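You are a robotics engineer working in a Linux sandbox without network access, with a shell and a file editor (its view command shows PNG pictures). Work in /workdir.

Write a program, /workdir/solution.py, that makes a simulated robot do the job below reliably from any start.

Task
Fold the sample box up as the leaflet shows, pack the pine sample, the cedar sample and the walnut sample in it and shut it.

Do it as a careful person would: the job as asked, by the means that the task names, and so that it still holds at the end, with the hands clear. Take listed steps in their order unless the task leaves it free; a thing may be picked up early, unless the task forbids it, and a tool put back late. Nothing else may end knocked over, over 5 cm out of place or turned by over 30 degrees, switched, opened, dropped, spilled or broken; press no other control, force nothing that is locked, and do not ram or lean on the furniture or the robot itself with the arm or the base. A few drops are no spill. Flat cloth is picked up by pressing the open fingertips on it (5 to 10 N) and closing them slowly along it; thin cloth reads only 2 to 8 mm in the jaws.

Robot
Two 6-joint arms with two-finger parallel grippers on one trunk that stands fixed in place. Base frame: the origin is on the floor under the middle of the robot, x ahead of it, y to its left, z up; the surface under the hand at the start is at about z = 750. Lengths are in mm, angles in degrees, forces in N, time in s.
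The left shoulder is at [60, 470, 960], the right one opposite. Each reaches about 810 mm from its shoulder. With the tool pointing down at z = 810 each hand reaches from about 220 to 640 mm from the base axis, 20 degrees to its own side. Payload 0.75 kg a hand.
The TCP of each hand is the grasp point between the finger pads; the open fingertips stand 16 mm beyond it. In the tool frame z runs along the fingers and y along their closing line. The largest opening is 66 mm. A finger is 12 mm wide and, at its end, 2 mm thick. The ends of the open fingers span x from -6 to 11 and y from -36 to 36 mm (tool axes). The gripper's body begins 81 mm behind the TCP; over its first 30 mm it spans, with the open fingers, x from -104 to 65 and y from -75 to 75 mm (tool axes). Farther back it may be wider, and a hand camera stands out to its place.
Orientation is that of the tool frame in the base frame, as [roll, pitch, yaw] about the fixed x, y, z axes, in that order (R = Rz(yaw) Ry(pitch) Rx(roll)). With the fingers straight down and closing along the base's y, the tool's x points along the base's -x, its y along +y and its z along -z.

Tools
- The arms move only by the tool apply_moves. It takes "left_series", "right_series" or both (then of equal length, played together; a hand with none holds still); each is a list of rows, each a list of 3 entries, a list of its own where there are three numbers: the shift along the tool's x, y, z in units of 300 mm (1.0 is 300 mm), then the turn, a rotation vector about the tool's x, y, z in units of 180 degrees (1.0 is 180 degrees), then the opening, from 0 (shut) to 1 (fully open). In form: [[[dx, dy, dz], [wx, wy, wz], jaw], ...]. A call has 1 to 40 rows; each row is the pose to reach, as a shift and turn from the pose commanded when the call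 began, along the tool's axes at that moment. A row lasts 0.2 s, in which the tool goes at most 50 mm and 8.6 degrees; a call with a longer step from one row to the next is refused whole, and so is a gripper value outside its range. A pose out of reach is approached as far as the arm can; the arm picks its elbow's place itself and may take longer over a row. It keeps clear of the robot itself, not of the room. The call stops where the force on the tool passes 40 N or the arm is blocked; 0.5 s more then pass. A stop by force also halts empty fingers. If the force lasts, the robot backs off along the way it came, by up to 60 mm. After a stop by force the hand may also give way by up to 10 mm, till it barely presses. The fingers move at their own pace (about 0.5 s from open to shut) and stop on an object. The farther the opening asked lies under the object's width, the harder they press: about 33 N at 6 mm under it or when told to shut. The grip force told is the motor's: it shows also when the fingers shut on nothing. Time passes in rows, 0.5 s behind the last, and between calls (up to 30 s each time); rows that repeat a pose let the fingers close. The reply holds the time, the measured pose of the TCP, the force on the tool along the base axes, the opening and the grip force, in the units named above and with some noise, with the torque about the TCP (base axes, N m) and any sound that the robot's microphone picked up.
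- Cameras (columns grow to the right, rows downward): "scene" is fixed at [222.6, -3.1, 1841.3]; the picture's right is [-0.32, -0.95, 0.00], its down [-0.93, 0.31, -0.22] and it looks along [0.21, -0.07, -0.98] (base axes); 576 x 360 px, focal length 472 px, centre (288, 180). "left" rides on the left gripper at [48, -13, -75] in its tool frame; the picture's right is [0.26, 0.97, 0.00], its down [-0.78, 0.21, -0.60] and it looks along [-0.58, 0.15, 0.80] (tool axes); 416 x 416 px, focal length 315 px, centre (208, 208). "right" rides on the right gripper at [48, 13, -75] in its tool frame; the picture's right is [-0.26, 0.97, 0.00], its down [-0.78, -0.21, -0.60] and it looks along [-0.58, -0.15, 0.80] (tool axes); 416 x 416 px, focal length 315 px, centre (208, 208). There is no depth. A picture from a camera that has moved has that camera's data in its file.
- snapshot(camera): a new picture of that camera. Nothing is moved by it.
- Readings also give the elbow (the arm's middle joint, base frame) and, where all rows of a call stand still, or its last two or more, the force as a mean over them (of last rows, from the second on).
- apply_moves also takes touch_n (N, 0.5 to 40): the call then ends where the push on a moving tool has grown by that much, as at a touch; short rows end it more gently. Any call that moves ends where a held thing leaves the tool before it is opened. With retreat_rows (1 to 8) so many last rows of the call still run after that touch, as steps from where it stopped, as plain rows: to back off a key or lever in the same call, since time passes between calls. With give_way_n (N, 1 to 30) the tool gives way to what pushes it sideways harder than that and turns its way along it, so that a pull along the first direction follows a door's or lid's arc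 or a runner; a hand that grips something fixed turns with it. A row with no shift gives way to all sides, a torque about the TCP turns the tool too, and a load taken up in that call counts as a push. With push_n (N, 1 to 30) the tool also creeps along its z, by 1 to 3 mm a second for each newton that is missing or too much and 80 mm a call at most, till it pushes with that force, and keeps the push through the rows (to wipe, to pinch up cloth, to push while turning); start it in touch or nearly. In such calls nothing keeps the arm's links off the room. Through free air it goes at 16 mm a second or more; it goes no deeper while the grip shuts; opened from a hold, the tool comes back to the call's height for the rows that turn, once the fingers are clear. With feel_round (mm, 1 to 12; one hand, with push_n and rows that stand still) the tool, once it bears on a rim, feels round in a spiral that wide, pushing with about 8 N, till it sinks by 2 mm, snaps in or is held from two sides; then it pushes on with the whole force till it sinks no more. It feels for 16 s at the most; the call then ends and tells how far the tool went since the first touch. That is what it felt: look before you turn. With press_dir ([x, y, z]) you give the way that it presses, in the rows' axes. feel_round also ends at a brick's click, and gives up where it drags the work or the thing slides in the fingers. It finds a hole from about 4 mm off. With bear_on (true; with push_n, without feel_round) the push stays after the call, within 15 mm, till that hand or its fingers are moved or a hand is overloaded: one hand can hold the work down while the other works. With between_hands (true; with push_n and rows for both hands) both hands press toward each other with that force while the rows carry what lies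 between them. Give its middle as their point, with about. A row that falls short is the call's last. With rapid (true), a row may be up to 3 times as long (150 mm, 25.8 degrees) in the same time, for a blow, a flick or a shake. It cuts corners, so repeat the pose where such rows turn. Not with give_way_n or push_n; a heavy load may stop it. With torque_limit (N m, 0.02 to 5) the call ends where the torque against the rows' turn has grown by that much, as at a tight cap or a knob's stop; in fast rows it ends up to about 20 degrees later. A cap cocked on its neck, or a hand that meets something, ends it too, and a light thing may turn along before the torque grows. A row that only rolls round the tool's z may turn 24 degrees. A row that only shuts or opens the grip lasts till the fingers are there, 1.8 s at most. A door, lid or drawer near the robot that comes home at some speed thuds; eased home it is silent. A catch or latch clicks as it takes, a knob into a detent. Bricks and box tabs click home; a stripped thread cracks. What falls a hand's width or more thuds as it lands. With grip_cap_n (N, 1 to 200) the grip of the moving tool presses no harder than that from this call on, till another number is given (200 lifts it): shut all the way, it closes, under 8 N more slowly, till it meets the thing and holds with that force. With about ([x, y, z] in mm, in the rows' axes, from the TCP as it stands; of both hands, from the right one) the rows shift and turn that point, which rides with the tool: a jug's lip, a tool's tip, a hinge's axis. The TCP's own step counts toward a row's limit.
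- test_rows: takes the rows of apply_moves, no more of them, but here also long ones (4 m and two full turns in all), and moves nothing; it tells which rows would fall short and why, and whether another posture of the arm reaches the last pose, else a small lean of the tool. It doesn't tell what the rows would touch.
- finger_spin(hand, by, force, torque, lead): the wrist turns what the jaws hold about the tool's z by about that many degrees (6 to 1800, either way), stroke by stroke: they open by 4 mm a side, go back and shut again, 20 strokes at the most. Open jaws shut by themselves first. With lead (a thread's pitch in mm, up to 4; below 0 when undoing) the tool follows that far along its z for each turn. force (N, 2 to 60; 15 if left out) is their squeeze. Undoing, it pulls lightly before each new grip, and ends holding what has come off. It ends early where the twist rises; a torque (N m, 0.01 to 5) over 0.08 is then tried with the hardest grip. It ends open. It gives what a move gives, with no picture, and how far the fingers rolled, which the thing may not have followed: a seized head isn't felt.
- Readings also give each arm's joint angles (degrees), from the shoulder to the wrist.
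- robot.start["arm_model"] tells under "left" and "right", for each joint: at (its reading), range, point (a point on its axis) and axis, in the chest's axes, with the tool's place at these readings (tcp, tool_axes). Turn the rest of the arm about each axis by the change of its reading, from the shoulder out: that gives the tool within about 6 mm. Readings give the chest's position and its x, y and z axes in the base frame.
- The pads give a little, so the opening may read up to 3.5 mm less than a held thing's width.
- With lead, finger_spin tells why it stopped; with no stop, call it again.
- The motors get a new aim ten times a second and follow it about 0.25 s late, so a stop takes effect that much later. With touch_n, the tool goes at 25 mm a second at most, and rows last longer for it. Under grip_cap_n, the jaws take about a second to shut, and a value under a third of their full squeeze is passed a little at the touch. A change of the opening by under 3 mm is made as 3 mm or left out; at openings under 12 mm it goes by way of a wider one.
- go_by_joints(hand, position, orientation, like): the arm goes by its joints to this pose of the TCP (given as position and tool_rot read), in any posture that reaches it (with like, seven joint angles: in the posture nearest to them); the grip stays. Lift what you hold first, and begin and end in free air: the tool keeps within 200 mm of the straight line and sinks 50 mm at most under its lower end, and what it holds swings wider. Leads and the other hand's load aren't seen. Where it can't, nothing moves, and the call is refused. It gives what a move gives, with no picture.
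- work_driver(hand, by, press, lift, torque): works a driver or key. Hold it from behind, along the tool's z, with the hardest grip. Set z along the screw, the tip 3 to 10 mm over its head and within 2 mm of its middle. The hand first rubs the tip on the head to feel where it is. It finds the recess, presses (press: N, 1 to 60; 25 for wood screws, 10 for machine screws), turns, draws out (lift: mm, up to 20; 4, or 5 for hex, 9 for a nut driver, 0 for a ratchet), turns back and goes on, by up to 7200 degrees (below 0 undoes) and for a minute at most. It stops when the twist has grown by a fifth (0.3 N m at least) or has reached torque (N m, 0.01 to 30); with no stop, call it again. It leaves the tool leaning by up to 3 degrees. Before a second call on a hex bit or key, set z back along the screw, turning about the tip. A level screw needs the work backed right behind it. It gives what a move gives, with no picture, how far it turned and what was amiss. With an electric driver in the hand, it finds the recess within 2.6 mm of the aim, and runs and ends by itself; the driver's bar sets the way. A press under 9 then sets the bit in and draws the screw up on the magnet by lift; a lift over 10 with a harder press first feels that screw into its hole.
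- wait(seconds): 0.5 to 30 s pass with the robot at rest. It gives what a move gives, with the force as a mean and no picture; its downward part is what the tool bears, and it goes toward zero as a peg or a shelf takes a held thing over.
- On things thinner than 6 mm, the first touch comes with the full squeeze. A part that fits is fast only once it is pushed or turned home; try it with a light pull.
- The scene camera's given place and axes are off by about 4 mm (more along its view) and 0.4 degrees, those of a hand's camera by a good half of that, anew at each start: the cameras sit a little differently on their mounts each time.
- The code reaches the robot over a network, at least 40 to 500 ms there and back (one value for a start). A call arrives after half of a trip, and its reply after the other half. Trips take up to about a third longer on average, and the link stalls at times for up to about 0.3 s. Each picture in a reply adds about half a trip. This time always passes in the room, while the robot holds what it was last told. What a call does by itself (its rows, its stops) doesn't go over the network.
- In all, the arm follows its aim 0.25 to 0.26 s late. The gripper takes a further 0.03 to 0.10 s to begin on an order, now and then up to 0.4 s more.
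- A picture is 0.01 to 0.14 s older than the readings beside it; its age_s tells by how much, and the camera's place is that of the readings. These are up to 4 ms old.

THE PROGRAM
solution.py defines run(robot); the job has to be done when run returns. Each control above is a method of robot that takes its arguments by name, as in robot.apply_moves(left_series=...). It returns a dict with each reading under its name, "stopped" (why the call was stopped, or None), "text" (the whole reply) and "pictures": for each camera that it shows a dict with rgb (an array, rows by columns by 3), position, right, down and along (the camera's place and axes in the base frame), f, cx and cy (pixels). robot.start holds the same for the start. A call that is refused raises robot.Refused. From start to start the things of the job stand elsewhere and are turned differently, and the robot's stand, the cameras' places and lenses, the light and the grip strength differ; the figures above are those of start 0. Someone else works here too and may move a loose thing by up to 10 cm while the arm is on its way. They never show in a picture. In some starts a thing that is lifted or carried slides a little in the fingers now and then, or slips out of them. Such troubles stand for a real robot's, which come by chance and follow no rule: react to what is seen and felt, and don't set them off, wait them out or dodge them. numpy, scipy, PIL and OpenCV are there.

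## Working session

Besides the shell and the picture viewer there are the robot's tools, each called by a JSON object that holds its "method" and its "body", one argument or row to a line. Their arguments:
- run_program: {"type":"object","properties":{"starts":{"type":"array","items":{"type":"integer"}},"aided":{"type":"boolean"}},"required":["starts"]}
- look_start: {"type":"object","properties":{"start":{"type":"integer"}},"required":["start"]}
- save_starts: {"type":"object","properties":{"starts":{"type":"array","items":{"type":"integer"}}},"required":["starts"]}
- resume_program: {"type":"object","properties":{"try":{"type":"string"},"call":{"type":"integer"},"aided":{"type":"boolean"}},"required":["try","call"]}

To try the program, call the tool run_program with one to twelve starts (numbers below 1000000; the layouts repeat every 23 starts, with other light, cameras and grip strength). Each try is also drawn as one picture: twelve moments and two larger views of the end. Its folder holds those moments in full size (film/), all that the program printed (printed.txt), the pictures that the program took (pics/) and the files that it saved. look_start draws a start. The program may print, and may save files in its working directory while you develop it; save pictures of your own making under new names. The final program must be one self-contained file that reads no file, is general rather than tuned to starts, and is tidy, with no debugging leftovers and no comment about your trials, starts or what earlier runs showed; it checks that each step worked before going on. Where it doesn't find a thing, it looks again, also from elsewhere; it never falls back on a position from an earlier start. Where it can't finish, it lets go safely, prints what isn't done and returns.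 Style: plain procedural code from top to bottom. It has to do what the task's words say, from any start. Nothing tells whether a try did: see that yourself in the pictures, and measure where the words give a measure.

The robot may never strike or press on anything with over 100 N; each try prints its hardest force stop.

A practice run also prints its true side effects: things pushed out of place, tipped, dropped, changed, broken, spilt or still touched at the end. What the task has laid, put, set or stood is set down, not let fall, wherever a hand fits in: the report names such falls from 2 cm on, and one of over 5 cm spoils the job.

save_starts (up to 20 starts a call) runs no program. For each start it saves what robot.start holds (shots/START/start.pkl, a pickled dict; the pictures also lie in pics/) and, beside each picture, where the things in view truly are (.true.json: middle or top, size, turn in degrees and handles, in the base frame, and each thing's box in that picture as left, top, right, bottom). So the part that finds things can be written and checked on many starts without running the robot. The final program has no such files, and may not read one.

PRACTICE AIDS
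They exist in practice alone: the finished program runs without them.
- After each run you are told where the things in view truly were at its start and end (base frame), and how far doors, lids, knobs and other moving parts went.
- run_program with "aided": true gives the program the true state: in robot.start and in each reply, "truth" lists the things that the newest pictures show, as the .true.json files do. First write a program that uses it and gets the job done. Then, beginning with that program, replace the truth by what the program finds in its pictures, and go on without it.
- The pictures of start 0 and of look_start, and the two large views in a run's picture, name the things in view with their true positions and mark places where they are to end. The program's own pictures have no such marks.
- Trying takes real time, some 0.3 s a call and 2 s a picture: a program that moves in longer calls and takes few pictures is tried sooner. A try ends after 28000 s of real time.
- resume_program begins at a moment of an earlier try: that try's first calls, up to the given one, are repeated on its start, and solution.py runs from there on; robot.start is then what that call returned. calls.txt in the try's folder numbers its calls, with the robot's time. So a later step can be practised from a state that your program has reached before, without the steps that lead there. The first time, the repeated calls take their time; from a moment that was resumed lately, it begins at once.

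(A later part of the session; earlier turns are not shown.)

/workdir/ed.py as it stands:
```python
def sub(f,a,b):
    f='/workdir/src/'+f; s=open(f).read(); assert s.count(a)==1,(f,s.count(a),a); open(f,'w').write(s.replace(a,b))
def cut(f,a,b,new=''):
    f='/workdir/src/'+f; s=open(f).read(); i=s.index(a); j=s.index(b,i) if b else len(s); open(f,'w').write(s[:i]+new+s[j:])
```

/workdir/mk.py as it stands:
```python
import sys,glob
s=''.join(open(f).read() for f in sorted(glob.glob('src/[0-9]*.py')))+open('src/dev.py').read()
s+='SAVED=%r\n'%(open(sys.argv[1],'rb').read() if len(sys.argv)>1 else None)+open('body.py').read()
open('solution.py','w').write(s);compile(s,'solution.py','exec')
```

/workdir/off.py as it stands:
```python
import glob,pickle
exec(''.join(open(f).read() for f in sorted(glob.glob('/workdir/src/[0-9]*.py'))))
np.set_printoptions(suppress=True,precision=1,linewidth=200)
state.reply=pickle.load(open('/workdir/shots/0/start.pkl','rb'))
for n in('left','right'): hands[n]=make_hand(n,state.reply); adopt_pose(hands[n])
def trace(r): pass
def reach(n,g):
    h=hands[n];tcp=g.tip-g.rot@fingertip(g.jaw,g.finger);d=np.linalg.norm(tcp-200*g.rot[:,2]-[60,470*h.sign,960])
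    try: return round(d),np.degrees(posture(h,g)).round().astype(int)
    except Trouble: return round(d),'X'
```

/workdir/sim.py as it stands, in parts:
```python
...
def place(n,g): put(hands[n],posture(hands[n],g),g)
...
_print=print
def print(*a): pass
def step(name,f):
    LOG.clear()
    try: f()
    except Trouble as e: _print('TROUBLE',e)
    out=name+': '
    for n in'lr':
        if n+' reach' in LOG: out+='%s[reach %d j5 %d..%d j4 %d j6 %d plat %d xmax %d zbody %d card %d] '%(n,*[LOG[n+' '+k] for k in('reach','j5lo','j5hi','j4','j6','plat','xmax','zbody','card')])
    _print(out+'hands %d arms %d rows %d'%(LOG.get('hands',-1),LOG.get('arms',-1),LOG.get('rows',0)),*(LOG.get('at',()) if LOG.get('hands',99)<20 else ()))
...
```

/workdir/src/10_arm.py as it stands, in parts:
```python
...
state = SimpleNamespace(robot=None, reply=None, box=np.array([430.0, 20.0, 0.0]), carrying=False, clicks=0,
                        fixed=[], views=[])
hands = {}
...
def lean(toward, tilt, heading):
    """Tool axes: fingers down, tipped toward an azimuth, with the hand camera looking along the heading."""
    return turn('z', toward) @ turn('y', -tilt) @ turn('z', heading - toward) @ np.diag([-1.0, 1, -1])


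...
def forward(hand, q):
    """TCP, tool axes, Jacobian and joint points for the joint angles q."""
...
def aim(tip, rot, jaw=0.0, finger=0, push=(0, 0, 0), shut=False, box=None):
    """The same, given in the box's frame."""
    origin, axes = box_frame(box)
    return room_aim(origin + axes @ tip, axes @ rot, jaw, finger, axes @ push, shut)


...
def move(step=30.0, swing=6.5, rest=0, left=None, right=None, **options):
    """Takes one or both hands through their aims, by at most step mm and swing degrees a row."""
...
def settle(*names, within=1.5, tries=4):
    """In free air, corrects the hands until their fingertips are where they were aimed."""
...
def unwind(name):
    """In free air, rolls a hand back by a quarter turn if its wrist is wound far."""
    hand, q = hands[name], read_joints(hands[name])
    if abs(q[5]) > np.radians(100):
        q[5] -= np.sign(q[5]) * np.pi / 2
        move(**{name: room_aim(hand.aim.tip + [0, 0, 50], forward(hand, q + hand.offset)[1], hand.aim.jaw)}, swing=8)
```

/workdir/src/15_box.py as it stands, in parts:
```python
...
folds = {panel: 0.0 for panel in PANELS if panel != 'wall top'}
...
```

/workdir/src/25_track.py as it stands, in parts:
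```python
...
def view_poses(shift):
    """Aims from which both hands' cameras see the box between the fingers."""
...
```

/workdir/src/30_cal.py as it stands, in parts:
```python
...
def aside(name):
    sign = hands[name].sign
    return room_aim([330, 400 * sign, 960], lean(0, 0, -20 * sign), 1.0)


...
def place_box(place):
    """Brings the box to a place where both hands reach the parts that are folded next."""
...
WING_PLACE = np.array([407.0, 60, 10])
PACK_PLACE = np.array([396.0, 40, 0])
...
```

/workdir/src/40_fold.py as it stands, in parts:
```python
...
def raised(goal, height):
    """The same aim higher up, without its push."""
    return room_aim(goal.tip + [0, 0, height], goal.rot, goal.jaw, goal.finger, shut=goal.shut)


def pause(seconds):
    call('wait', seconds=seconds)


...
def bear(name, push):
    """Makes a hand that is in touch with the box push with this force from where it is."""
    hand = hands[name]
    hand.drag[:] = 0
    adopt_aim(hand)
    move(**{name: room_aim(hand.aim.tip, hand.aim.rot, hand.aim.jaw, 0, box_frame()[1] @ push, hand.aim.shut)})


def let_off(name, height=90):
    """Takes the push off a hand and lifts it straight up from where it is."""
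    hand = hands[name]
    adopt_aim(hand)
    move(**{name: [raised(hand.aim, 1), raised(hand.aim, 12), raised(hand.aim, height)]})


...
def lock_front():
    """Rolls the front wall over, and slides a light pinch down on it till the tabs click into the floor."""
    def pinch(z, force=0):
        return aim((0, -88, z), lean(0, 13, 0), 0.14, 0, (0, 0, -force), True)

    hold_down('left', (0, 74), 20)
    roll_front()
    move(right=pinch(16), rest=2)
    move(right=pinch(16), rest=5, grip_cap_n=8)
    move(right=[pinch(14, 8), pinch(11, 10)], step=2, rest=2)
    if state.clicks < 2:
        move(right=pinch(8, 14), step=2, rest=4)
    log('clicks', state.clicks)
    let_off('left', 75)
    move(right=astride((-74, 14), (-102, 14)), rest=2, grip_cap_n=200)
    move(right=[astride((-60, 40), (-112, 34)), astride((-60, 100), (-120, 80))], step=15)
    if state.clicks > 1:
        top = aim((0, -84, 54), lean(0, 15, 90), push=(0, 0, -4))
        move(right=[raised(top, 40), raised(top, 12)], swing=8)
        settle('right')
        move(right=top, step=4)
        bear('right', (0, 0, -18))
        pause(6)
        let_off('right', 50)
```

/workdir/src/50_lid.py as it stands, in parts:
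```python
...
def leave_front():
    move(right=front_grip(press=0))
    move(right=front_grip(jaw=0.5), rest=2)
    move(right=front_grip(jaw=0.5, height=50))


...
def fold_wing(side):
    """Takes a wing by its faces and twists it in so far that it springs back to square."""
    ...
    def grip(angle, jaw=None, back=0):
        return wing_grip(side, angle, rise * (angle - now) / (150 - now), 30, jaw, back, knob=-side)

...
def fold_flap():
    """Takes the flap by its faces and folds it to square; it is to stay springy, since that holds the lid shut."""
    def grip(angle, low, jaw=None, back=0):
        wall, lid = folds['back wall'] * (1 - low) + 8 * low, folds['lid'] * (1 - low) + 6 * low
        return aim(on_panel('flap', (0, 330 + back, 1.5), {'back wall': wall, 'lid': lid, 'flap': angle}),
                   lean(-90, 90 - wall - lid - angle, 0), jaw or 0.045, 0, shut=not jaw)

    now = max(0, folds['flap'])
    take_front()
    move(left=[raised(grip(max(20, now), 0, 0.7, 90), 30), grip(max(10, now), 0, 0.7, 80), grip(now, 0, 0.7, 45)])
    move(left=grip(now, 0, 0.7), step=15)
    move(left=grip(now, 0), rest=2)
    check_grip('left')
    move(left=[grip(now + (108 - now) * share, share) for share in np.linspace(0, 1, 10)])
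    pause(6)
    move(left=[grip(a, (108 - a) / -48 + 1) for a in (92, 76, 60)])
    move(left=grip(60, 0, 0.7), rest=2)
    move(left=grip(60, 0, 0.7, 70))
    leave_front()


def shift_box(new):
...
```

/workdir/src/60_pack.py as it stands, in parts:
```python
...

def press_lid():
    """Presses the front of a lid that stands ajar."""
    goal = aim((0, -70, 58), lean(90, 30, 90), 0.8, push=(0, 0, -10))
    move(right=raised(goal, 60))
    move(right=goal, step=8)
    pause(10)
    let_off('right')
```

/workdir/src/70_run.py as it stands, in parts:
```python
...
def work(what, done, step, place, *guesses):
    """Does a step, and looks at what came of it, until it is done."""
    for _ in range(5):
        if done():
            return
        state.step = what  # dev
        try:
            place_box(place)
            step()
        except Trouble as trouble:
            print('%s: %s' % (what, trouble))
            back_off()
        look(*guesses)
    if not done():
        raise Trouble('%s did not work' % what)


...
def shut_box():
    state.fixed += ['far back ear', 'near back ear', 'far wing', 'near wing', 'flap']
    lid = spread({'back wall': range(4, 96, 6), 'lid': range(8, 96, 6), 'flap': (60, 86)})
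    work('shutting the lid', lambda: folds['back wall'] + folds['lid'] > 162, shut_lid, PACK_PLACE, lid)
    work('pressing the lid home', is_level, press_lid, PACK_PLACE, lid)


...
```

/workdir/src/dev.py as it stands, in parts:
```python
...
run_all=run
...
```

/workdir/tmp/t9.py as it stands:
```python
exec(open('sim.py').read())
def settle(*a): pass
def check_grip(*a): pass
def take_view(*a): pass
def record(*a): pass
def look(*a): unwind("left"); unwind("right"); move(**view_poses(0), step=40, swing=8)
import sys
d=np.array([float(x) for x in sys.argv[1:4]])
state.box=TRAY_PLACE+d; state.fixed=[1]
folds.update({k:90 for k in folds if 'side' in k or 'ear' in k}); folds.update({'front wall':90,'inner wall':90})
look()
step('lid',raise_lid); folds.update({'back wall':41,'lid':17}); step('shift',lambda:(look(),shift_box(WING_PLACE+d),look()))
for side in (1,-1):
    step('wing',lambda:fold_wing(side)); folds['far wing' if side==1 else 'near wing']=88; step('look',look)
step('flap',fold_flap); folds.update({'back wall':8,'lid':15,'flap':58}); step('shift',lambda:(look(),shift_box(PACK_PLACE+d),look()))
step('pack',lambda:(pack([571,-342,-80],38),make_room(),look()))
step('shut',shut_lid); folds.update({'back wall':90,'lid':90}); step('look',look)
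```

```bash
cd /workdir && cat > tmp/e.py <<'E'
from ed import *
cut('40_fold.py','''    if state.clicks > 1:
        top =''','''        let_off('right', 50)
''','''    if state.clicks > 1:
        press_home(-84, 21)


def press_home(y, force):
    """Presses on the box's top near its front: on the rolled wall, or on the lid behind it."""
    top = aim((0, y, 54), lean(0, 15, 90), push=(0, 0, -4))
    move(right=[raised(top, 60), raised(top, 12)], swing=8)
    settle('right')
    move(right=top, step=4)
    bear('right', (0, 0, -force))
    pause(7)
    let_off('right', 50)
''')
E
cat ed.py; python3 tmp/e.py; tail -22 src/40_fold.py
```

```text
def sub(f,a,b):
    f='/workdir/src/'+f; s=open(f).read(); assert s.count(a)==1,(f,s.count(a),a); open(f,'w').write(s.replace(a,b))
def cut(f,a,b,new=''):
    f='/workdir/src/'+f; s=open(f).read(); i=s.index(a); j=s.index(b,i) if b else len(s); open(f,'w').write(s[:i]+new+s[j:])
    move(right=pinch(16), rest=5, grip_cap_n=8)
    move(right=[pinch(14, 8), pinch(11, 10)], step=2, rest=2)
    if state.clicks < 2:
        move(right=pinch(8, 14), step=2, rest=4)
    log('clicks', state.clicks)
    let_off('left', 75)
    move(right=astride((-74, 14), (-102, 14)), rest=2, grip_cap_n=200)
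    move(right=[astride((-60, 40), (-112, 34)), astride((-60, 100), (-120, 80))], step=15)
    if state.clicks > 1:
        press_home(-84, 21)


def press_home(y, force):
    """Presses on the box's top near its front: on the rolled wall, or on the lid behind it."""
    top = aim((0, y, 54), lean(0, 15, 90), push=(0, 0, -4))
    move(right=[raised(top, 60), raised(top, 12)], swing=8)
    settle('right')
    move(right=top, step=4)
    bear('right', (0, 0, -force))
    pause(7)
    let_off('right', 50)
        let_off('right', 50)
```

```bash
cd /workdir && sed -i '$ d' src/40_fold.py && cat > tmp/e.py <<'E'
from ed import *
cut('60_pack.py','''

def press_lid():''',None,'')
sub('50_lid.py','''    move(left=grip(60, 0, 0.7, 70))
    leave_front()
''','''    move(left=grip(60, 0, 0.7, 70))
    leave_front()
    press_home(-84, 21)
''')
sub('70_run.py','''    work('shutting the lid', lambda: folds['back wall'] + folds['lid'] > 162, shut_lid, PACK_PLACE, lid)
    work('pressing the lid home', is_level, press_lid, PACK_PLACE, lid)
''','''    work('shutting the lid', lambda: folds['back wall'] + folds['lid'] > 162, shut_lid, None, lid)
    work('pressing the lid home', is_level, lambda: press_home(-72, 12), None, lid)
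''')
sub('70_run.py','''            place_box(place)
            step()''','''            if place is not None:
                place_box(place)
            step()''')
E
python3 tmp/e.py; tail -5 src/60_pack.py; cat > body.py <<'E'
def job():
    run_all(state.robot)
E
python3 mk.py
```

```text
    pause(8)
    move(left=corner(85, 6))
    let_off('left')
    let_off('right')
    folds.update({'back wall': 88.0, 'lid': 92.0, 'flap': 86.0})
```

{"method": "run_program", "body": {
  "starts": [300,303,304],
  "aided": true
}}

```text
start 300: the program ran to its end; ended at 818 s after 417 calls; force stops 0; side effects: none; picture: runs/078_start300/film.png
truly, at the start (base frame, mm): sample box middle [441.0, 37.0, 751.0], turned -10.0 degrees; pine sample middle [374.0, -253.0, 763.0], turned -72.0 degrees; sample box inside top [442.0, 39.0, 753.0], turned -10.0 degrees; cedar sample middle [467.0, -335.0, 763.0], turned -108.0 degrees; walnut sample middle [547.0, -300.0, 763.0], turned -84.0 degrees; sample box left side middle [331.0, 56.0, 751.0], turned to 0.0 degrees (shut 90.0, open 0.0); sample box left front ear middle [311.0, -60.0, 751.0], turned to -0.0 degrees (shut 90.0, open 0.0); sample box inner wall middle [411.0, -135.0, 751.0], turned to 0.0 degrees (shut 90.0, open 0.0); sample box left back ear middle [351.0, 171.0, 751.0], turned to 0.0 degrees (shut 90.0, open 0.0); sample box wall top middle [416.0, -107.0, 751.0], turned to -0.0 degrees (shut 90.0, open 0.0); sample box front wall middle [421.0, -79.0, 751.0], turned to -0.0 degrees (shut 90.0, open 0.0); sample box back wall middle [462.0, 153.0, 751.0], turned to -0.0 degrees (shut 90.0, open 0.0); sample box right front ear middle [532.0, -98.0, 751.0], turned to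 -0.0 degrees (shut 90.0, open 0.0); sample box left lid wing middle [381.0, 284.0, 751.0], turned to 0.0 degrees (shut 90.0, open 0.0); sample box right side middle [552.0, 18.0, 751.0], turned to 0.0 degrees (shut 90.0, open 0.0); sample box lid middle [481.0, 263.0, 751.0], turned to 0.0 degrees (shut 90.0, open 0.0)
truly, at the end (base frame, mm): sample box wall top middle [400.0, -46.0, 802.0], turned to 91.5 degrees (shut 90.0, open 0.0); sample box lid flap middle [400.0, -38.0, 783.0], turned to 86.4 degrees (shut 90.0, open 0.0); sample box front wall middle [400.0, -49.0, 777.0], turned to 89.5 degrees (shut 90.0, open 0.0); sample box inner wall middle [400.0, -42.0, 777.0], turned to 88.9 degrees (shut 90.0, open 0.0); sample box lid middle [398.0, 50.0, 803.0], turned to 92.0 degrees (shut 90.0, open 0.0); sample box left lid wing middle [315.0, 45.0, 783.0], turned to 88.0 degrees (shut 90.0, open 0.0); sample box right side middle [485.0, 45.0, 777.0], turned to 89.9 degrees (shut 90.0, open 0.0); sample box left side middle [312.0, 41.0, 777.0], turned to 89.8 degrees (shut 90.0, open 0.0); sample box back wall middle [396.0, 136.0, 777.0], turned to 87.4 degrees (shut 90.0, open 0.0); leaflet middle [734.0, -6.0, 883.0], turned -88.0 degrees
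truly, parts that move: sample box left side turns from 90 (shut) to 0 (open) degrees: 0 at the start, 0 to 160.9 on the way, 89.8 at the end; sample box left front ear turns from 90 (shut) to 0 (open) degrees: -0 at the start, -78.3 to 151.3 on the way, 89.6 at the end; sample box inner wall turns from 90 (shut) to 0 (open) degrees: 0 at the start, 0 to 109.3 on the way, 88.9 at the end; sample box left back ear turns from 90 (shut) to 0 (open) degrees: 0 at the start, -78.3 to 155.1 on the way, 89.4 at the end; sample box wall top turns from 90 (shut) to 0 (open) degrees: -0 at the start, -0 to 96.8 on the way, 91.5 at the end; sample box front wall turns from 90 (shut) to 0 (open) degrees: -0 at the start, -0.1 to 90.8 on the way, 89.5 at the end; sample box back wall turns from 90 (shut) to 0 (open) degrees: -0 at the start, -0.4 to 90.6 on the way, 87.4 at the end; sample box right front ear turns from 90 (shut) to 0 (open) degrees: -0 at the start, -78.9 to 153.6 on the way, 89.6 at the end
30  0.93 441,37,-10  
39 rtfs 0.93 424,86,-0  
48 rtfs 0.93 417,84,-0  
70 rtfs 0.93 415,86,1  fs=96 ffe=-45 fbe=-43
90 rtns 0.92 415,84,1  ns=95 nfe=-45 nbe=-43
108 ftnbe 0.91 412,84,1  ns=85 nfe=-22 nbe=90
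126 ftfbe 0.91 411,85,2  fs=90 ffe=-23 fbe=95
144 ftnfe 0.91 408,84,1  nfe=91
162 ftffe 0.91 410,86,1  ffe=93
184 rtfw 0.89 410,86,1  fw=46 iw=16
#196 392s lock_front | l* [-3 77 5] e[-0.3 0.8 -0.1] F[1 -3 18] 18 w0.0/16 | r [-2 -87 9] e[-1.6 0.7 -1.9] F[0 0 11] 12 w9.1/8 heard: click, click
211 ltfw 0.84 411,90,1  ffe=102(90) nfe=100(90) fw=80(89) iw=76(90)
233 rtl 0.91 411,89,1  ns=90 ffe=90 nfe=90 fw=90 iw=90 bw=42 l=17
245 ftfw 0.90 404,62,11  
266 ftfw 0.90 403,62,11  f=-15 fw=85
290 ftnw 0.91 403,63,11  bw=35 f=-24(-20) nw=87
315 ftf 0.92 402,63,11  bw=6 f=58
328 ptps 0.91 395,39,1  bw=2(7) l=24(14) f=48(59)
352 ptps 0.90 396,39,0  bw=2(7) l=24(14) f=49(59)
377 ptcs 0.91 395,39,0  bw=2(7) l=24(14) f=47(59)
398 ptws 0.90 395,39,0  bw=2(7) l=24(14) f=45(59)
417 stl 0.90 398,43,1  fbe=96(90) bw=90 l=88(92) f=86
The box is folded, packed and shut.

start 303: the program ran to its end; ended at 820 s after 445 calls; force stops 0; side effects: none; picture: runs/078_start303/film.png
truly, at the start (base frame, mm): sample box middle [420.0, -1.0, 751.0], turned 13.0 degrees; pine sample middle [338.0, -282.0, 763.0], turned -108.0 degrees; sample box inside top [419.0, 1.0, 753.0], turned 13.0 degrees; cedar sample middle [428.0, -296.0, 763.0], turned -67.0 degrees; walnut sample middle [570.0, -284.0, 763.0], turned -88.0 degrees; sample box left side middle [310.0, -25.0, 751.0], turned to 0.0 degrees (shut 90.0, open 0.0); sample box left back ear middle [285.0, 89.0, 751.0], turned to 0.0 degrees (shut 90.0, open 0.0); sample box back wall middle [394.0, 114.0, 751.0], turned to -0.0 degrees (shut 90.0, open 0.0); sample box right side middle [529.0, 24.0, 751.0], turned to 0.0 degrees (shut 90.0, open 0.0); sample box left front ear middle [336.0, -140.0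, 751.0], turned to -0.0 degrees (shut 90.0, open 0.0); sample box front wall middle [445.0, -115.0, 751.0], turned to -0.0 degrees (shut 90.0, open 0.0); sample box right back ear middle [504.0, 138.0, 751.0], turned to 0.0 degrees (shut 90.0, open 0.0); sample box left lid wing middle [269.0, 204.0, 751.0], turned to 0.0 degrees (shut 90.0, open 0.0); sample box lid middle [370.0, 223.0, 751.0], turned to 0.0 degrees (shut 90.0, open 0.0); sample box wall top middle [451.0, -143.0, 751.0], turned to -0.0 degrees (shut 90.0, open 0.0); sample box inner wall middle [458.0, -171.0, 751.0], turned to 0.0 degrees (shut 90.0, open 0.0)
truly, at the end (base frame, mm): sample box wall top middle [400.0, -46.0, 803.0], turned to 88.7 degrees (shut 90.0, open 0.0); sample box lid flap middle [400.0, -38.0, 783.0], turned to 86.4 degrees (shut 90.0, open 0.0); sample box front wall middle [400.0, -50.0, 777.0], turned to 89.5 degrees (shut 90.0, open 0.0); sample box inner wall middle [400.0, -43.0, 778.0], turned to 91.7 degrees (shut 90.0, open 0.0); sample box lid middle [399.0, 49.0, 803.0], turned to 91.9 degrees (shut 90.0, open 0.0); sample box left lid wing middle [317.0, 45.0, 784.0], turned to 88.0 degrees (shut 90.0, open 0.0); sample box right side middle [486.0, 43.0, 777.0], turned to 90.0 degrees (shut 90.0, open 0.0); sample box left side middle [313.0, 41.0, 777.0], turned to 90.0 degrees (shut 90.0, open 0.0); sample box back wall middle [398.0, 135.0, 777.0], turned to 87.4 degrees (shut 90.0, open 0.0); leaflet middle [771.0, 5.0, 883.0], turned -88.0 degrees
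truly, parts that move: sample box left side turns from 90 (shut) to 0 (open) degrees: 0 at the start, 0 to 160.3 on the way, 90 at the end; sample box left back ear turns from 90 (shut) to 0 (open) degrees: 0 at the start, -76.4 to 158.3 on the way, 89.5 at the end; sample box back wall turns from 90 (shut) to 0 (open) degrees: -0 at the start, -0.6 to 90.5 on the way, 87.4 at the end; sample box right side turns from 90 (shut) to 0 (open) degrees: 0 at the start, 0 to 160.8 on the way, 90 at the end; sample box left front ear turns from 90 (shut) to 0 (open) degrees: -0 at the start, -76.5 to 146.1 on the way, 89.6 at the end; sample box front wall turns from 90 (shut) to 0 (open) degrees: -0 at the start, -0.1 to 90.6 on the way, 89.5 at the end; sample box right back ear turns from 90 (shut) to 0 (open) degrees: 0 at the start, -78 to 153.8 on the way, 89.5 at the end; sample box left lid wing turns from 90 (shut) to 0 (open) degrees: 0 at the start, 0 to 150.5 on the way, 88 at the end
30  0.93 415,1,12  
39 rtfs 0.94 420,53,6  
48 rtfs 0.93 422,81,3  
57 rtfs 0.94 419,82,2  
79 rtfs 0.93 417,82,3  fs=96 ffe=-44 fbe=-43
99 rtns 0.93 413,78,2  ns=95 nfe=-44 nbe=-41
118 ftnbe 0.92 412,77,3  ns=86 nfe=-24 nbe=92
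138 ftfbe 0.92 414,78,3  fs=91 ffe=-20 fbe=89
158 ftnfe 0.92 413,80,3  nfe=88
174 ftffe 0.91 411,83,2  ffe=96
196 rtfw 0.89 410,83,2  fw=46 iw=16
#208 396s lock_front | l* [-4 78 3] e[-0.3 1. -0.6] F[2 -1 15] 15 w0.0/26 | r [-4 -87 4] e[-4.2 1.1 -6.5] F[-1 1 6] 7 w9.1/6 heard: click, click
224 ltfw 0.86 410,89,2  fs=88 ffe=109(90) nfe=101(90) fw=81(90) iw=75(90)
242 rtl 0.92 410,89,2  ns=90 ffe=90 nfe=90 fw=90 iw=90 bw=41 l=17
254 ftfw 0.91 405,60,10  
281 ftfw 0.90 404,59,10  fw=88
309 ftnw 0.92 404,59,11  bw=36 f=-19 nw=87
336 ftf 0.92 402,60,11  bw=9 f=58
349 ptps 0.92 393,41,0  f=54(59)
375 ptps 0.92 393,41,0  bw=4(9) l=21(14) f=52(59)
397 ptcs 0.92 393,41,0  l=21(14) f=51(59)
426 ptws 0.92 393,41,0  l=21(14) f=49(59)
445 stl 0.91 394,43,0  bw=90 l=89 f=86
The box is folded, packed and shut.

start 304: the program ran to its end; ended at 822 s after 447 calls; force stops 0; side effects: none; picture: runs/078_start304/film.png
truly, at the start (base frame, mm): sample box middle [420.0, 15.0, 751.0], turned 7.0 degrees; pine sample middle [358.0, -317.0, 763.0], turned -94.0 degrees; sample box inside top [419.0, 16.0, 753.0], turned 7.0 degrees; cedar sample middle [462.0, -292.0, 763.0], turned -87.0 degrees; walnut sample middle [594.0, -193.0, 763.0], turned -91.0 degrees; sample box left side middle [308.0, 2.0, 751.0], turned to 0.0 degrees (shut 90.0, open 0.0); sample box left back ear middle [295.0, 118.0, 751.0], turned to 0.0 degrees (shut 90.0, open 0.0); sample box back wall middle [406.0, 131.0, 751.0], turned to -0.0 degrees (shut 90.0, open 0.0); sample box left front ear middle [322.0, -115.0, 751.0], turned to -0.0 degrees (shut 90.0, open 0.0); sample box front wall middle [433.0, -102.0, 751.0], turned to -0.0 degrees (shut 90.0, open 0.0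); sample box wall top middle [436.0, -131.0, 751.0], turned to -0.0 degrees (shut 90.0, open 0.0); sample box right side middle [531.0, 28.0, 751.0], turned to 0.0 degrees (shut 90.0, open 0.0); sample box inner wall middle [440.0, -159.0, 751.0], turned to 0.0 degrees (shut 90.0, open 0.0); sample box right back ear middle [517.0, 144.0, 751.0], turned to 0.0 degrees (shut 90.0, open 0.0); sample box right front ear middle [544.0, -89.0, 751.0], turned to -0.0 degrees (shut 90.0, open 0.0); sample box left lid wing middle [291.0, 234.0, 751.0], turned to 0.0 degrees (shut 90.0, open 0.0)
truly, at the end (base frame, mm): sample box wall top middle [394.0, -47.0, 803.0], turned to 87.8 degrees (shut 90.0, open 0.0); sample box front wall middle [394.0, -51.0, 777.0], turned to 89.5 degrees (shut 90.0, open 0.0); sample box inner wall middle [394.0, -44.0, 778.0], turned to 92.5 degrees (shut 90.0, open 0.0); sample box lid flap middle [394.0, -39.0, 778.0], turned to 85.2 degrees (shut 90.0, open 0.0); sample box lid middle [394.0, 48.0, 801.0], turned to 93.4 degrees (shut 90.0, open 0.0); sample box right lid wing middle [476.0, 45.0, 781.0], turned to 88.0 degrees (shut 90.0, open 0.0); sample box right side middle [480.0, 41.0, 777.0], turned to 89.9 degrees (shut 90.0, open 0.0); sample box left lid wing middle [311.0, 45.0, 781.0], turned to 88.0 degrees (shut 90.0, open 0.0); sample box left side middle [307.0, 41.0, 777.0], turned to 89.9 degrees (shut 90.0, open 0.0); sample box back wall middle [394.0, 134.0, 777.0], turned to 87.6 degrees (shut 90.0, open 0.0)
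truly, parts that move: sample box left side turns from 90 (shut) to 0 (open) degrees: 0 at the start, 0 to 160.8 on the way, 89.9 at the end; sample box left back ear turns from 90 (shut) to 0 (open) degrees: 0 at the start, -78.2 to 158.8 on the way, 89.5 at the end; sample box back wall turns from 90 (shut) to 0 (open) degrees: -0 at the start, -0.7 to 90.6 on the way, 87.6 at the end; sample box left front ear turns from 90 (shut) to 0 (open) degrees: -0 at the start, -78.2 to 148.9 on the way, 89.6 at the end; sample box front wall turns from 90 (shut) to 0 (open) degrees: -0 at the start, -0.1 to 90.6 on the way, 89.5 at the end; sample box wall top turns from 90 (shut) to 0 (open) degrees: -0 at the start, -0 to 96 on the way, 87.8 at the end; sample box right side turns from 90 (shut) to 0 (open) degrees: 0 at the start, 0 to 161 on the way, 89.9 at the end; sample box inner wall turns from 90 (shut) to 0 (open) degrees: 0 at the start, 0 to 111.8 on the way, 92.5 at the end
30  0.93 420,14,7  
39 rtfs 0.93 423,72,3  
48 rtfs 0.94 419,82,1  
70 rtfs 0.93 418,82,2  fs=96 ffe=-45 fbe=-44
90 rtns 0.94 418,82,2  ns=95 nfe=-44 nbe=-43
108 ftnbe 0.92 416,81,2  ns=85 nfe=-22 nbe=92
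125 ftfbe 0.92 418,82,2  fs=89 ffe=-23 fbe=92
143 ftnfe 0.92 415,81,2  nfe=89
160 ftffe 0.92 415,83,1  ffe=94
182 rtfw 0.89 414,83,2  fw=47 iw=10(16)
202 ltfw 0.87 414,87,2  ffe=103(90) nfe=83(90) fw=81(90) iw=76(90)
#210 403s lock_front | l* [-4 77 4] e[-0.3 0.5 -0.4] F[4 -2 17] 18 w0.0/25 | r [-2 -89 10] e[-1.6 -1.3 -6. ] F[11 17 -2] 21 w8.0/33 heard: click, click
228 ltfw 0.89 414,90,2  ns=89 ffe=118 fw=89 iw=71(90)
247 rtl 0.93 414,90,2  ffe=90 nfe=90 iw=90 bw=41 l=18
263 ftfw 0.91 405,60,10  
284 ftfw 0.91 404,62,10  f=-20 fw=88
309 ftnw 0.90 403,65,10  bw=36 f=2 nw=87
337 ftf 0.92 403,66,9  bw=9 l=12 f=59
350 ptps 0.92 394,40,-0  
379 ptps 0.92 394,40,-0  
401 ptcs 0.91 394,40,-0  
428 ptws 0.91 394,40,-0  
447 stl 0.88 394,46,-0 e[0. 5. 0.] bw=83(88) l=92 f=60(85)
The box is folded, packed and shut.
```

```bash
cd /workdir && grep -n "lock_front\|roll_front\|clicks\|hold_down\|bear" runs/078_start304/log.txt | awk -F: '$1>158 && $1<200' | cut -c1-200; cat tmp/t7.py; cat sim.py | head -60; sed -n 266,306p runs/076_start300/calls.txt | tr '\n' ';'
```

```text
159:#184 349s hold_down | l [-3 76 4] e[-3.4 1.6 -0.8] F[-1 2 14] 14 w0.0/26
160:#185 350s bear | l [-3 76 4] e[-0. 0.1 -0.2] F[6 -6 16] 18 w0.0/26
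161:#186 354s roll_front | l* [-4 76 4] e[-0.2 0.5 -0.3] F[2 -3 16] 16 w0.0/25 | r [-1 -173 70] e[-0.6 -0.9 -0.2] F[2 1 3] 4 w66.0/0
162:#187 358s roll_front | l* [-4 76 4] e[-0.6 0.5 -0.4] F[3 -2 16] 16 w0.0/25 | r [2 -79 70] e[2. -5. -1.6] F[-11 -13 3] 17 w65.6/0
163:#188 359s roll_front | l* [-4 76 4] e[-0.6 0.7 -0.4] F[3 -3 15] 16 w0.0/25 | r [4 -67 57] e[3.8 -3.9 2.5] F[-8 -12 7] 16 w66.0/0
164:#189 360s roll_front | l* [-4 76 4] e[-0.6 0.7 -0.3] F[3 -3 15] 16 w0.0/25 | r [3 -63 45] e[3.4 -2.3 0.7] F[-7 -9 7] 14 w48.0/0
165:#190 363s roll_front | l* [-4 76 4] e[-0.7 0.7 -0.2] F[2 -2 16] 16 w0.0/25 | r [-1 -59 11] e[-1.4 3.7 2. ] F[-10 -14 2] 17 w36.8/1
166:#191 365s roll_front | l* [-4 77 4] e[-0.6 1.3 -0.3] F[0 -1 17] 17 w0.0/25 | r [0 -77 14] e[-0.1 2.6 2.6] F[1 4 -2] 5 w16.4/5
167:#192 367s lock_front | l* [-4 77 4] e[-0.3 1.9 -0.2] F[1 -2 18] 18 w0.0/25 | r [1 -88 15] e[0.6 0.3 -1.4] F[12 17 -4] 21 w8.0/33
168:#193 368s lock_front | l* [-4 77 4] e[-0.7 1.6 -0.2] F[1 -2 17] 17 w0.0/25 | r [-1 -88 15] e[-1. 0. -1.] F[1 0 -5] 5 w8.8/9
169:#194 371s lock_front | l* [-4 77 4] e[-0.7 1.5 -0.2] F[1 -3 16] 16 w0.0/25 | r [-3 -88 4] e[-3.1 -0.3 -7. ] F[-2 -4 9] 10 w8.8/6
170:#195 372s lock_front | l* [-4 77 4] e[-0.7 1.5 -0.3] F[0 -3 16] 16 w0.0/25 | r [-3 -88 4] e[-3.1 -0.3 -4. ] F[8 12 9] 17 w8.8/6
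171:clicks 0
173:#197 376s lock_front | r [-1 -75 12] e[-0.7 -1.5 -2.4] F[0 1 -6] 6 w28.0/0
174:#198 378s lock_front | r [-2 -61 96] e[-1.9 -0.8 -3.6] F[11 13 -1] 17 w62.8/0
177:#203 387s hold_down | l [0 75 99] e[-0.1 0.8 -0.9] F[1 0 3] 3 w0.0/26
178:#204 388s hold_down | l [-4 77 4] e[-3.9 2.9 -0.9] F[-1 3 11] 12 w0.0/26
179:#205 390s bear | l [-4 77 4] e[-0.1 0.1 -0.4] F[4 -5 17] 18 w0.0/26
180:#206 394s roll_front | l* [-4 77 4] e[-0.2 0.2 -0.4] F[4 -5 15] 17 w0.0/26 | r [-1 -114 93] e[-0.9 -2.1 -2.1] F[-7 -6 3] 10 w66.0/0
181:#207 397s roll_front | l* [-4 77 4] e[-0.2 0.4 -0.4] F[4 -4 17] 18 w0.0/26 | r [-2 -61 35] e[-2.5 -3.7 -6.5] F[-9 -10 3] 14 w44.4/0
182:#208 400s roll_front | l* [-4 77 4] e[-0.3 0.4 -0.4] F[3 -3 17] 17 w0.0/26 | r [0 -64 9] e[-0.2 -0.8 -0.2] F[-8 -12 1] 15 w36.4/0
183:#209 402s roll_front | l* [-4 77 4] e[-0.3 0.5 -0.4] F[4 -3 17] 18 w0.0/26 | r [-2 -83 9] e[-1.7 -3. -2.4] F[2 3 -4] 5 w15.6/0
184:#210 403s lock_front | l* [-4 77 4] e[-0.3 0.5 -0.4] F[4 -2 17] 18 w0.0/25 | r [-2 -89 10] e[-1.6 -1.3 -6. ] F[11 17 -2] 21 w8.0/33 heard: click, click
185:#211 405s lock_front | l* [-4 78 4] e[-0.3 0.6 -0.3] F[3 -3 17] 17 w0.0/26 | r [-2 -89 10] e[-1.7 -1.3 -5.6] F[12 18 -2] 22 w8.8/8
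186:#212 407s lock_front | l* [-4 77 4] e[-0.3 0.6 -0.4] F[3 -2 17] 17 w0.0/26 | r [-2 -89 7] e[-2. -1.1 -3.9] F[-3 -4 11] 12 w9.2/9
187:clicks 2
189:#214 410s lock_front | r [0 -76 12] e[0.3 -1.7 -2.4] F[0 -1 -5] 5 w28.0/0
190:#215 412s lock_front | r [-2 -62 97] e[-1.6 -1.9 -3.4] F[13 13 -2] 18 w60.8/0
197:#222 422s bear | r [-1 -85 54] e[0.1 -0.4 -0.9] F[7 8 18] 20 w0.0/26
exec(open('sim.py').read())
def settle(*a): pass
def check_grip(*a): pass
def look(*a): unwind("left"); unwind("right"); move(**view_poses(0), step=40, swing=8)
import sys
for n in hands: place(n,aside(n))
state.box=TRAY_PLACE+[float(x) for x in sys.argv[1:4]]
step('look',look)
for side in (1,-1):
    step('side',lambda:fold_side(side)); folds['far side' if side==1 else 'near side']=85; step('look',look)
for end in (1,-1):
    for side in (-1,1): step('ear',lambda:(fold_ear(side,end),look())); folds['%s %s ear' % (SIDES[side], ENDS[end])]=90
step('front',lambda:(raise_front(),look()))
step('slide',lambda:(slide_box(state.box+[0,5,0]),look()))
for s in (40,80): step('look',lambda:move(**view_poses(s)))
"""Kinematic dry run: from sim import *; step('name', lambda: ...)"""
exec(open('/workdir/off.py').read())
from scipy.spatial import cKDTree
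def cloud(x,y,z,d=12):
    g=np.stack(np.meshgrid(*[np.linspace(a,b,max(2,int(abs(b-a)/d)+1)) for a,b in(x,y,z)]),-1).reshape(-1,3); return g
BODY=np.vstack([cloud((-15,20),(-75,75),(-111,-81)),cloud((45,65),(-22,22),(-90,-65)),cloud((-104,-55),(-28,28),(-125,-90)),cloud((-30,30),(-30,30),(-225,-111),20)])
def fingers(jaw):
    P=[]
    for z in np.arange(16,-81,-8.):
        d=16-z;w=min(25,4.7+.29*d)
        for s in(-1,1):
            for x in(-w,0,w):
                for y in(d*.07,2+min(d,60)*.34): P.append([2.8+x,s*(jaw*33+y),z])
    return np.array(P)
EXT={'far side':((88,137),(-89,89)),'near side':((-137,-88),(-89,89)),'far front ear':((89,135),(-147,-89)),'near front ear':((-135,-89),(-147,-89)),'far back ear':((89,135),(89,147)),'near back ear':((-135,-89),(89,147)),'front wall':((-88,88),(-142,-92)),'inner wall':((-82,82),(-198,-150)),'back wall':((-88,88),(92,142)),'lid':((-81,81),(143,316)),'flap':((-72,72),(316,358)),'far wing':((82,125),(180,300)),'near wing':((-125,-82),(180,300))}
LOG={}
def log(*a): pass
def note(k,v,lo=True):
    LOG[k]=v if k not in LOG else (min if lo else max)(LOG[k],v)
def put(h,q,goal):
    tcp,rot,_,p=forward(h,q);n=h.name;h.q=q;h.aim=goal;h.order=(tcp,rot)
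    state.reply[n+'_position']=tcp;state.reply[n+'_tool_rot']=Rotation.from_matrix(rot).as_euler('xyz',degrees=True);state.reply[n+'_joint angles']=np.degrees(np.insert(q,2,0));state.reply[n+'_width']=goal.jaw*66
    h.body=tcp+BODY@rot.T;h.all=np.vstack([h.body,tcp+fingers(goal.jaw)@rot.T])
    h.arm=np.linspace(p[2],p[4],12)
def check(h):
    n=h.name[0];d=np.degrees(h.q);_,_,_,p=forward(h,h.q)
    note(n+' reach',np.linalg.norm(p[4]-p[1]),0);note(n+' j5lo',d[4]);note(n+' j5hi',d[4],0);note(n+' j4',abs(d[3]),0);note(n+' j6',abs(d[5]),0)
    A=h.all;note(n+' plat',np.maximum(A[:,0]-180,A[:,2]-833).min());note(n+' xmax',(A[:,0]-.7*(A[:,2]-750)).max(),0);note(n+' zbody',h.body[:,2].min()-750)
    o,ax=box_frame();C=np.vstack([on_panel(k,cloud(*v,(1.5,1.6),10)) for k,v in EXT.items()])@ax.T+o
    note(n+' card',cKDTree(C).query(h.body)[0].min())
def send(rows,**k):
    for i in range(max(len(r) for r in rows.values())):
        for n,r in rows.items():
            h=hands[n];g=r[i][1];put(h,joints_for(h,g,h.q),g);check(h)
        a,b=hands.values();d=cKDTree(a.all).query(b.all)[0]
        if d.min()<LOG.get('hands',1e9): LOG['at']=((b.all[d.argmin()]-box_frame()[0])@box_frame()[1]).round(),tip_now(a).round(),tip_now(b).round()
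        note('hands',d.min());note('arms',min(cKDTree(np.vstack([a.all,a.arm])).query(b.arm)[0].min(),cKDTree(b.all).query(a.arm)[0].min())-35)
    note('rows',LOG.get('rows',0)+i+1,0)
def place(n,g): put(hands[n],posture(hands[n],g),g)
def pause(s): pass
def truth(*a): pass
def save(*a): pass
def keep(*a): pass
def cheat(*a): pass
_print=print
def print(*a): pass
def step(name,f):
    LOG.clear()
    try: f()
    except Trouble as e: _print('TROUBLE',e)
    out=name+': '
    for n in'lr':
        if n+' reach' in LOG: out+='%s[reach %d j5 %d..%d j4 %d j6 %d plat %d xmax %d zbody %d card %d] '%(n,*[LOG[n+' '+k] for k in('reach','j5lo','j5hi','j4','j6','plat','xmax','zbody','card')])
    _print(out+'hands %d arms %d rows %d'%(LOG.get('hands',-1),LOG.get('arms',-1),LOG.get('rows',0)),*(LOG.get('at',()) if LOG.get('hands',99)<20 else ()))
state.box=np.array([418,90,0.])
place('left',aim((0,190,110),lean(-90,30,-90),1));place('right',aim((0,-130,110),lean(90,25,90),1))
def travel(n,g): place(n,g)
266 551.6 s apply_moves;267 553.0 s apply_moves;268 554.5 s apply_moves;269 556.0 s apply_moves;270 557.0 s apply_moves;271 558.3 s apply_moves;272 559.5 s apply_moves;273 562.4 s apply_moves;274 562.5 s snapshot;275 562.7 s snapshot;276 571.6 s apply_moves;277 572.8 s apply_moves;278 573.7 s apply_moves;279 575.2 s apply_moves;280 582.2 s apply_moves;281 583.6 s apply_moves;282 584.5 s apply_moves;283 585.8 s apply_moves;284 588.5 s apply_moves;285 590.0 s apply_moves;286 592.7 s apply_moves;287 595.5 s apply_moves;288 598.5 s apply_moves;289 599.4 s go_by_joints;290 599.5 s snapshot;291 599.8 s snapshot;292 608.5 s apply_moves;293 609.8 s apply_moves;294 610.8 s apply_moves;295 612.2 s apply_moves;296 619.5 s apply_moves;297 621.2 s apply_moves;298 622.0 s apply_moves;299 623.0 s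 apply_moves;300 623.9 s apply_moves;301 624.7 s apply_moves;302 626.0 s apply_moves;303 634.3 s apply_moves;304 640.9 s wait;305 643.2 s apply_moves;306 644.7 s apply_moves;
```

```bash
cd /workdir && cat > tmp/t8.py <<'E'
exec(open('sim.py').read())
def settle(*a):
    for n in a:
        h=hands[n]; _print('   settle',n,np.degrees(h.q).round(),np.linalg.norm(forward(h,h.q)[3][4]-h.points[1]).round(),(forward(h,h.q)[3][4]-h.points[1]).round())
def check_grip(*a): pass
def look(*a): unwind("left"); unwind("right"); move(**view_poses(0), step=40, swing=8)
import sys
_print(np.degrees(hands['left'].limits).T)
state.fixed=['x']
for k in folds:
    if 'side' in k or 'ear' in k or 'front' in k or 'inner' in k: folds[k]=90
for d in ([0,0,0],[8,-10,3],[-8,10,-3]):
  for n in hands: place(n,aside(n))
  state.box=WING_PLACE+d
  folds.update({'back wall':42,'lid':17,'flap':0,'far wing':0,'near wing':0})
  look()
  step('far',lambda:(fold_wing(1),look())); folds['far wing']=87; folds['flap']=-15
  step('near',lambda:(fold_wing(-1),look())); folds['near wing']=87; folds['back wall']=36
  step('flap',lambda:(fold_flap(),look()))
E
python3 tmp/t8.py | grep -v "settle right"
```

```text
[[-175. -104.    2. -175. -105. -175.]
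 [ 175.   70.  178.  175.  126.  175.]]
   settle left [ 9. 41. 67. 36. 95.  6.] 535.0 [520. -83.  96.]
far: l[reach 571 j5 23..116 j4 35 j6 88 plat 121 xmax 507 zbody 165 card 1] r[reach 571 j5 55..100 j4 10 j6 55 plat 156 xmax 415 zbody 86 card 34] hands 135 arms 139 rows 119
   settle left [ 64. -19. 152. -67.  23. 140.] 203.0 [  77. -160.   98.]
near: l[reach 501 j5 23..114 j4 66 j6 155 plat 57 xmax 287 zbody 168 card 1] r[reach 571 j5 55..100 j4 10 j6 55 plat 156 xmax 415 zbody 86 card 34] hands 176 arms 181 rows 147
flap: l[reach 501 j5 53..114 j4 44 j6 58 plat 113 xmax 377 zbody 104 card 0] r[reach 571 j5 55..100 j4 12 j6 55 plat 134 xmax 415 zbody 86 card 34] hands 90 arms 136 rows 122
   settle left [ 9. 39. 71. 37. 92.  8.] 526.0 [511. -85.  96.]
far: l[reach 565 j5 25..114 j4 37 j6 78 plat 121 xmax 500 zbody 165 card 1] r[reach 571 j5 55..100 j4 10 j6 56 plat 169 xmax 428 zbody 86 card 34] hands 135 arms 139 rows 119
   settle left [ 68. -15. 148. -67.  28. 146.] 221.0 [  73. -184.   98.]
near: l[reach 509 j5 27..114 j4 67 j6 158 plat 57 xmax 283 zbody 168 card 1] r[reach 571 j5 55..100 j4 10 j6 56 plat 169 xmax 428 zbody 86 card 34] hands 176 arms 181 rows 146
flap: l[reach 509 j5 50..114 j4 45 j6 61 plat 107 xmax 372 zbody 104 card 0] r[reach 571 j5 55..100 j4 11 j6 56 plat 147 xmax 428 zbody 86 card 34] hands 90 arms 136 rows 121
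   settle left [ 9. 43. 64. 35. 98.  5.] 544.0 [529. -83.  96.]
far: l[reach 577 j5 22..118 j4 34 j6 99 plat 121 xmax 514 zbody 165 card 1] r[reach 571 j5 55..99 j4 10 j6 53 plat 144 xmax 401 zbody 86 card 34] hands 135 arms 139 rows 120
   settle left [ 59. -23. 155. -63.  18. 130.] 187.0 [  83. -136.   98.]
near: l[reach 494 j5 17..114 j4 62 j6 152 plat 59 xmax 291 zbody 168 card 1] r[reach 571 j5 55..99 j4 10 j6 53 plat 144 xmax 401 zbody 86 card 34] hands 176 arms 181 rows 148
flap: l[reach 494 j5 55..114 j4 43 j6 55 plat 120 xmax 381 zbody 104 card 0] r[reach 571 j5 55..99 j4 13 j6 53 plat 122 xmax 401 zbody 86 card 34] hands 90 arms 136 rows 121
```

```bash
cd /workdir && python3 - <<'E'
s=open('tmp/t8.py').read()
s=s.replace("for d in ([0,0,0],[8,-10,3],[-8,10,-3]):","for d in ([430,40,10],[440,40,5],[430,40,0],[440,45,10],[420,40,0]):").replace("WING_PLACE+d","np.array(d,float); _print(d)").replace("step('far',lambda:(fold_wing(1),look())); ","")
open('tmp/t9.py','w').write(s)
E
python3 tmp/t9.py | grep -v "settle right"
```

```text
[[-175. -104.    2. -175. -105. -175.]
 [ 175.   70.  178.  175.  126.  175.]]
[430, 40, 10]
   settle left [ 61. -13. 147. -68.  21. 139.] 228.0 [ 100. -180.   98.]
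near: l[reach 515 j5 20..115 j4 68 j6 158 plat 66 xmax 310 zbody 168 card 1] r[reach 570 j5 55..100 j4 10 j6 57 plat 179 xmax 438 zbody 86 card 34] hands 176 arms 181 rows 147
flap: l[reach 525 j5 52..115 j4 44 j6 57 plat 134 xmax 400 zbody 104 card 0] r[reach 570 j5 55..100 j4 11 j6 57 plat 157 xmax 438 zbody 86 card 34] hands 90 arms 136 rows 122
[440, 40, 5]
   settle left [ 50. -13. 147. -61.  10. 120.] 228.0 [ 133. -157.   98.]
near: l[reach 515 j5 9..115 j4 60 j6 155 plat 76 xmax 339 zbody 168 card 1] r[reach 570 j5 55..100 j4 10 j6 57 plat 183 xmax 439 zbody 86 card 34] hands 176 arms 181 rows 147
flap: l[reach 538 j5 57..115 j4 43 j6 50 plat 169 xmax 430 zbody 104 card 0] r[reach 570 j5 55..100 j4 12 j6 57 plat 160 xmax 439 zbody 86 card 34] hands 90 arms 136 rows 120
[430, 40, 0]
   settle left [ 43. -14. 148.  -9.   4.  60.] 224.0 [ 148. -137.   98.]
near: l[reach 529 j5 4..116 j4 31 j6 152 plat 81 xmax 351 zbody 168 card 1] r[reach 554 j5 54..96 j4 11 j6 57 plat 166 xmax 419 zbody 86 card 34] hands 176 arms 181 rows 147
flap: l[reach 539 j5 60..116 j4 41 j6 56 plat 187 xmax 440 zbody 104 card 0] r[reach 554 j5 54..96 j4 14 j6 57 plat 144 xmax 419 zbody 86 card 34] hands 90 arms 136 rows 120
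[440, 45, 10]
   settle left [ 58. -13. 147. -68.  18. 137.] 229.0 [ 110. -175.   98.]
near: l[reach 514 j5 18..115 j4 67 j6 157 plat 69 xmax 320 zbody 168 card 1] r[reach 572 j5 57..100 j4 10 j6 57 plat 189 xmax 448 zbody 86 card 34] hands 176 arms 181 rows 147
flap: l[reach 529 j5 53..115 j4 44 j6 55 plat 144 xmax 410 zbody 104 card 0] r[reach 572 j5 57..100 j4 11 j6 57 plat 167 xmax 448 zbody 86 card 34] hands 90 arms 136 rows 122
[420, 40, 0]
   settle left [ 45. -16. 149. -25.   5.  77.] 218.0 [ 138. -137.   98.]
near: l[reach 529 j5 4..116 j4 31 j6 152 plat 77 xmax 341 zbody 168 card 1] r[reach 554 j5 53..96 j4 11 j6 58 plat 157 xmax 409 zbody 86 card 34] hands 176 arms 181 rows 147
flap: l[reach 532 j5 59..116 j4 42 j6 56 plat 177 xmax 430 zbody 104 card 0] r[reach 554 j5 53..96 j4 14 j6 58 plat 134 xmax 409 zbody 86 card 34] hands 90 arms 136 rows 120
```

```bash
cd /workdir && cat > solution.py <<'E'
def run(robot):
    print(robot.start['text'])
E
```

```text
(no output)
```

{"method": "resume_program", "body": {
  "try": "076_start300",
  "call": 282
}}

```text
start 300: the program ran to its end; ended at 585 s after 0 calls; force stops 0; side effects: sample box front is still touched; sample box inner is still touched; picture: runs/079_start300/film.png
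truly, at the start (base frame, mm): sample box middle [441.0, 37.0, 751.0], turned -10.0 degrees; pine sample middle [374.0, -253.0, 763.0], turned -72.0 degrees; sample box inside top [442.0, 39.0, 753.0], turned -10.0 degrees; cedar sample middle [467.0, -335.0, 763.0], turned -108.0 degrees; walnut sample middle [547.0, -300.0, 763.0], turned -84.0 degrees; sample box left side middle [331.0, 56.0, 751.0], turned to 0.0 degrees (shut 90.0, open 0.0); sample box left front ear middle [311.0, -60.0, 751.0], turned to -0.0 degrees (shut 90.0, open 0.0); sample box inner wall middle [411.0, -135.0, 751.0], turned to 0.0 degrees (shut 90.0, open 0.0); sample box left back ear middle [351.0, 171.0, 751.0], turned to 0.0 degrees (shut 90.0, open 0.0); sample box wall top middle [416.0, -107.0, 751.0], turned to -0.0 degrees (shut 90.0, open 0.0); sample box front wall middle [421.0, -79.0, 751.0], turned to -0.0 degrees (shut 90.0, open 0.0); sample box back wall middle [462.0, 153.0, 751.0], turned to -0.0 degrees (shut 90.0, open 0.0); sample box right front ear middle [532.0, -98.0, 751.0], turned to -0.0 degrees (shut 90.0, open 0.0); sample box left lid wing middle [381.0, 284.0, 751.0], turned to 0.0 degrees (shut 90.0, open 0.0); sample box right side middle [552.0, 18.0, 751.0], turned to 0.0 degrees (shut 90.0, open 0.0); sample box lid middle [481.0, 263.0, 751.0], turned to 0.0 degrees (shut 90.0, open 0.0)
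truly, at the end (base frame, mm): sample box middle [408.0, 59.0, 751.0], turned 12.0 degrees; pine sample middle [374.0, -253.0, 763.0], turned -72.0 degrees; sample box inside top [408.0, 61.0, 753.0], turned 12.0 degrees; cedar sample middle [467.0, -335.0, 763.0], turned -108.0 degrees; walnut sample middle [547.0, -300.0, 763.0], turned -84.0 degrees; sample box inner wall middle [425.0, -25.0, 778.0], turned to 100.2 degrees (shut 90.0, open 0.0); sample box front wall middle [426.0, -31.0, 777.0], turned to 89.9 degrees (shut 90.0, open 0.0); sample box wall top middle [426.0, -27.0, 803.0], turned to 80.2 degrees (shut 90.0, open 0.0); sample box left front ear middle [370.0, -39.0, 777.0], turned to 89.6 degrees (shut 90.0, open 0.0); sample box left lid wing middle [270.0, 224.0, 851.0], turned to 0.1 degrees (shut 90.0, open 0.0); sample box left side middle [323.0, 42.0, 777.0], turned to 89.9 degrees (shut 90.0, open 0.0); sample box right side middle [493.0, 76.0, 777.0], turned to 89.9 degrees (shut 90.0, open 0.0); sample box lid flap middle [356.0, 312.0, 929.0], turned to -12.8 degrees (shut 90.0, open 0.0); sample box lid middle [370.0, 243.0, 849.0], turned to 15.2 degrees (shut 90.0, open 0.0); sample box left back ear middle [334.0, 132.0, 777.0], turned to 92.9 degrees (shut 90.0, open 0.0); sample box right back ear middle [448.0, 155.0, 777.0], turned to 94.9 degrees (shut 90.0, open 0.0)
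truly, parts that move: sample box left side turns from 90 (shut) to 0 (open) degrees: 0 at the start, 0 to 161 on the way, 89.9 at the end; sample box left front ear turns from 90 (shut) to 0 (open) degrees: -0 at the start, -78.7 to 153.9 on the way, 89.6 at the end; sample box inner wall turns from 90 (shut) to 0 (open) degrees: 0 at the start, 0 to 109.7 on the way, 100.2 at the end; sample box left back ear turns from 90 (shut) to 0 (open) degrees: 0 at the start, -78.6 to 158.2 on the way, 92.9 at the end; sample box wall top turns from 90 (shut) to 0 (open) degrees: -0 at the start, -0 to 96.2 on the way, 80.2 at the end; sample box front wall turns from 90 (shut) to 0 (open) degrees: -0 at the start, -0.1 to 90.7 on the way, 89.9 at the end; sample box back wall turns from 90 (shut) to 0 (open) degrees: -0 at the start, -0.7 to 41.3 on the way, 35.7 at the end; sample box right front ear turns from 90 (shut) to 0 (open) degrees: -0 at the start, -78.8 to 156.8 on the way, 89.6 at the end
t: 584.5
left_position: [240.2, 255.4, 892.7]
left_tool_rot: [-141.1, 28.3, -156.9]
left_force: [-1.1, 6.4, 10.8]
left_ft_torque: [0.73, -0.37, -0.94]
left_width: 38.7
left_finger_force: 0.1
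left_joint angles: [63.7, -20.0, 0.0, 160.9, -102.0, 19.9, 171.5]
left_elbow: [39.0, 512.0, 1262.1]
left hand out of reach, approached as far as the arm can: row 1 (row 1: joint 6 at its end (1 is at the shoulder); short by 3.0 mm and 2.0 degrees)
right_position: [425.0, -22.5, 783.0]
right_tool_rot: [-177.2, 14.6, -165.1]
right_force: [-2.3, -3.7, 10.7]
right_ft_torque: [0.06, -0.02, 0.16]
right_width: 8.5
right_finger_force: 21.0
right_joint angles: [54.7, 51.2, 0.0, 63.6, -13.8, 56.5, 47.0]
right_elbow: [216.0, -249.1, 1101.9]
left joints allow a turn about the tool's z of: [350.0, 0.0]
chest position: [-0.2, 0.2, 960.2]
chest axes: [[1.0, 0.0, 0.0001], [0.0, 1.0, 0.0], [-0.0001, 0.0, 1.0]]
```

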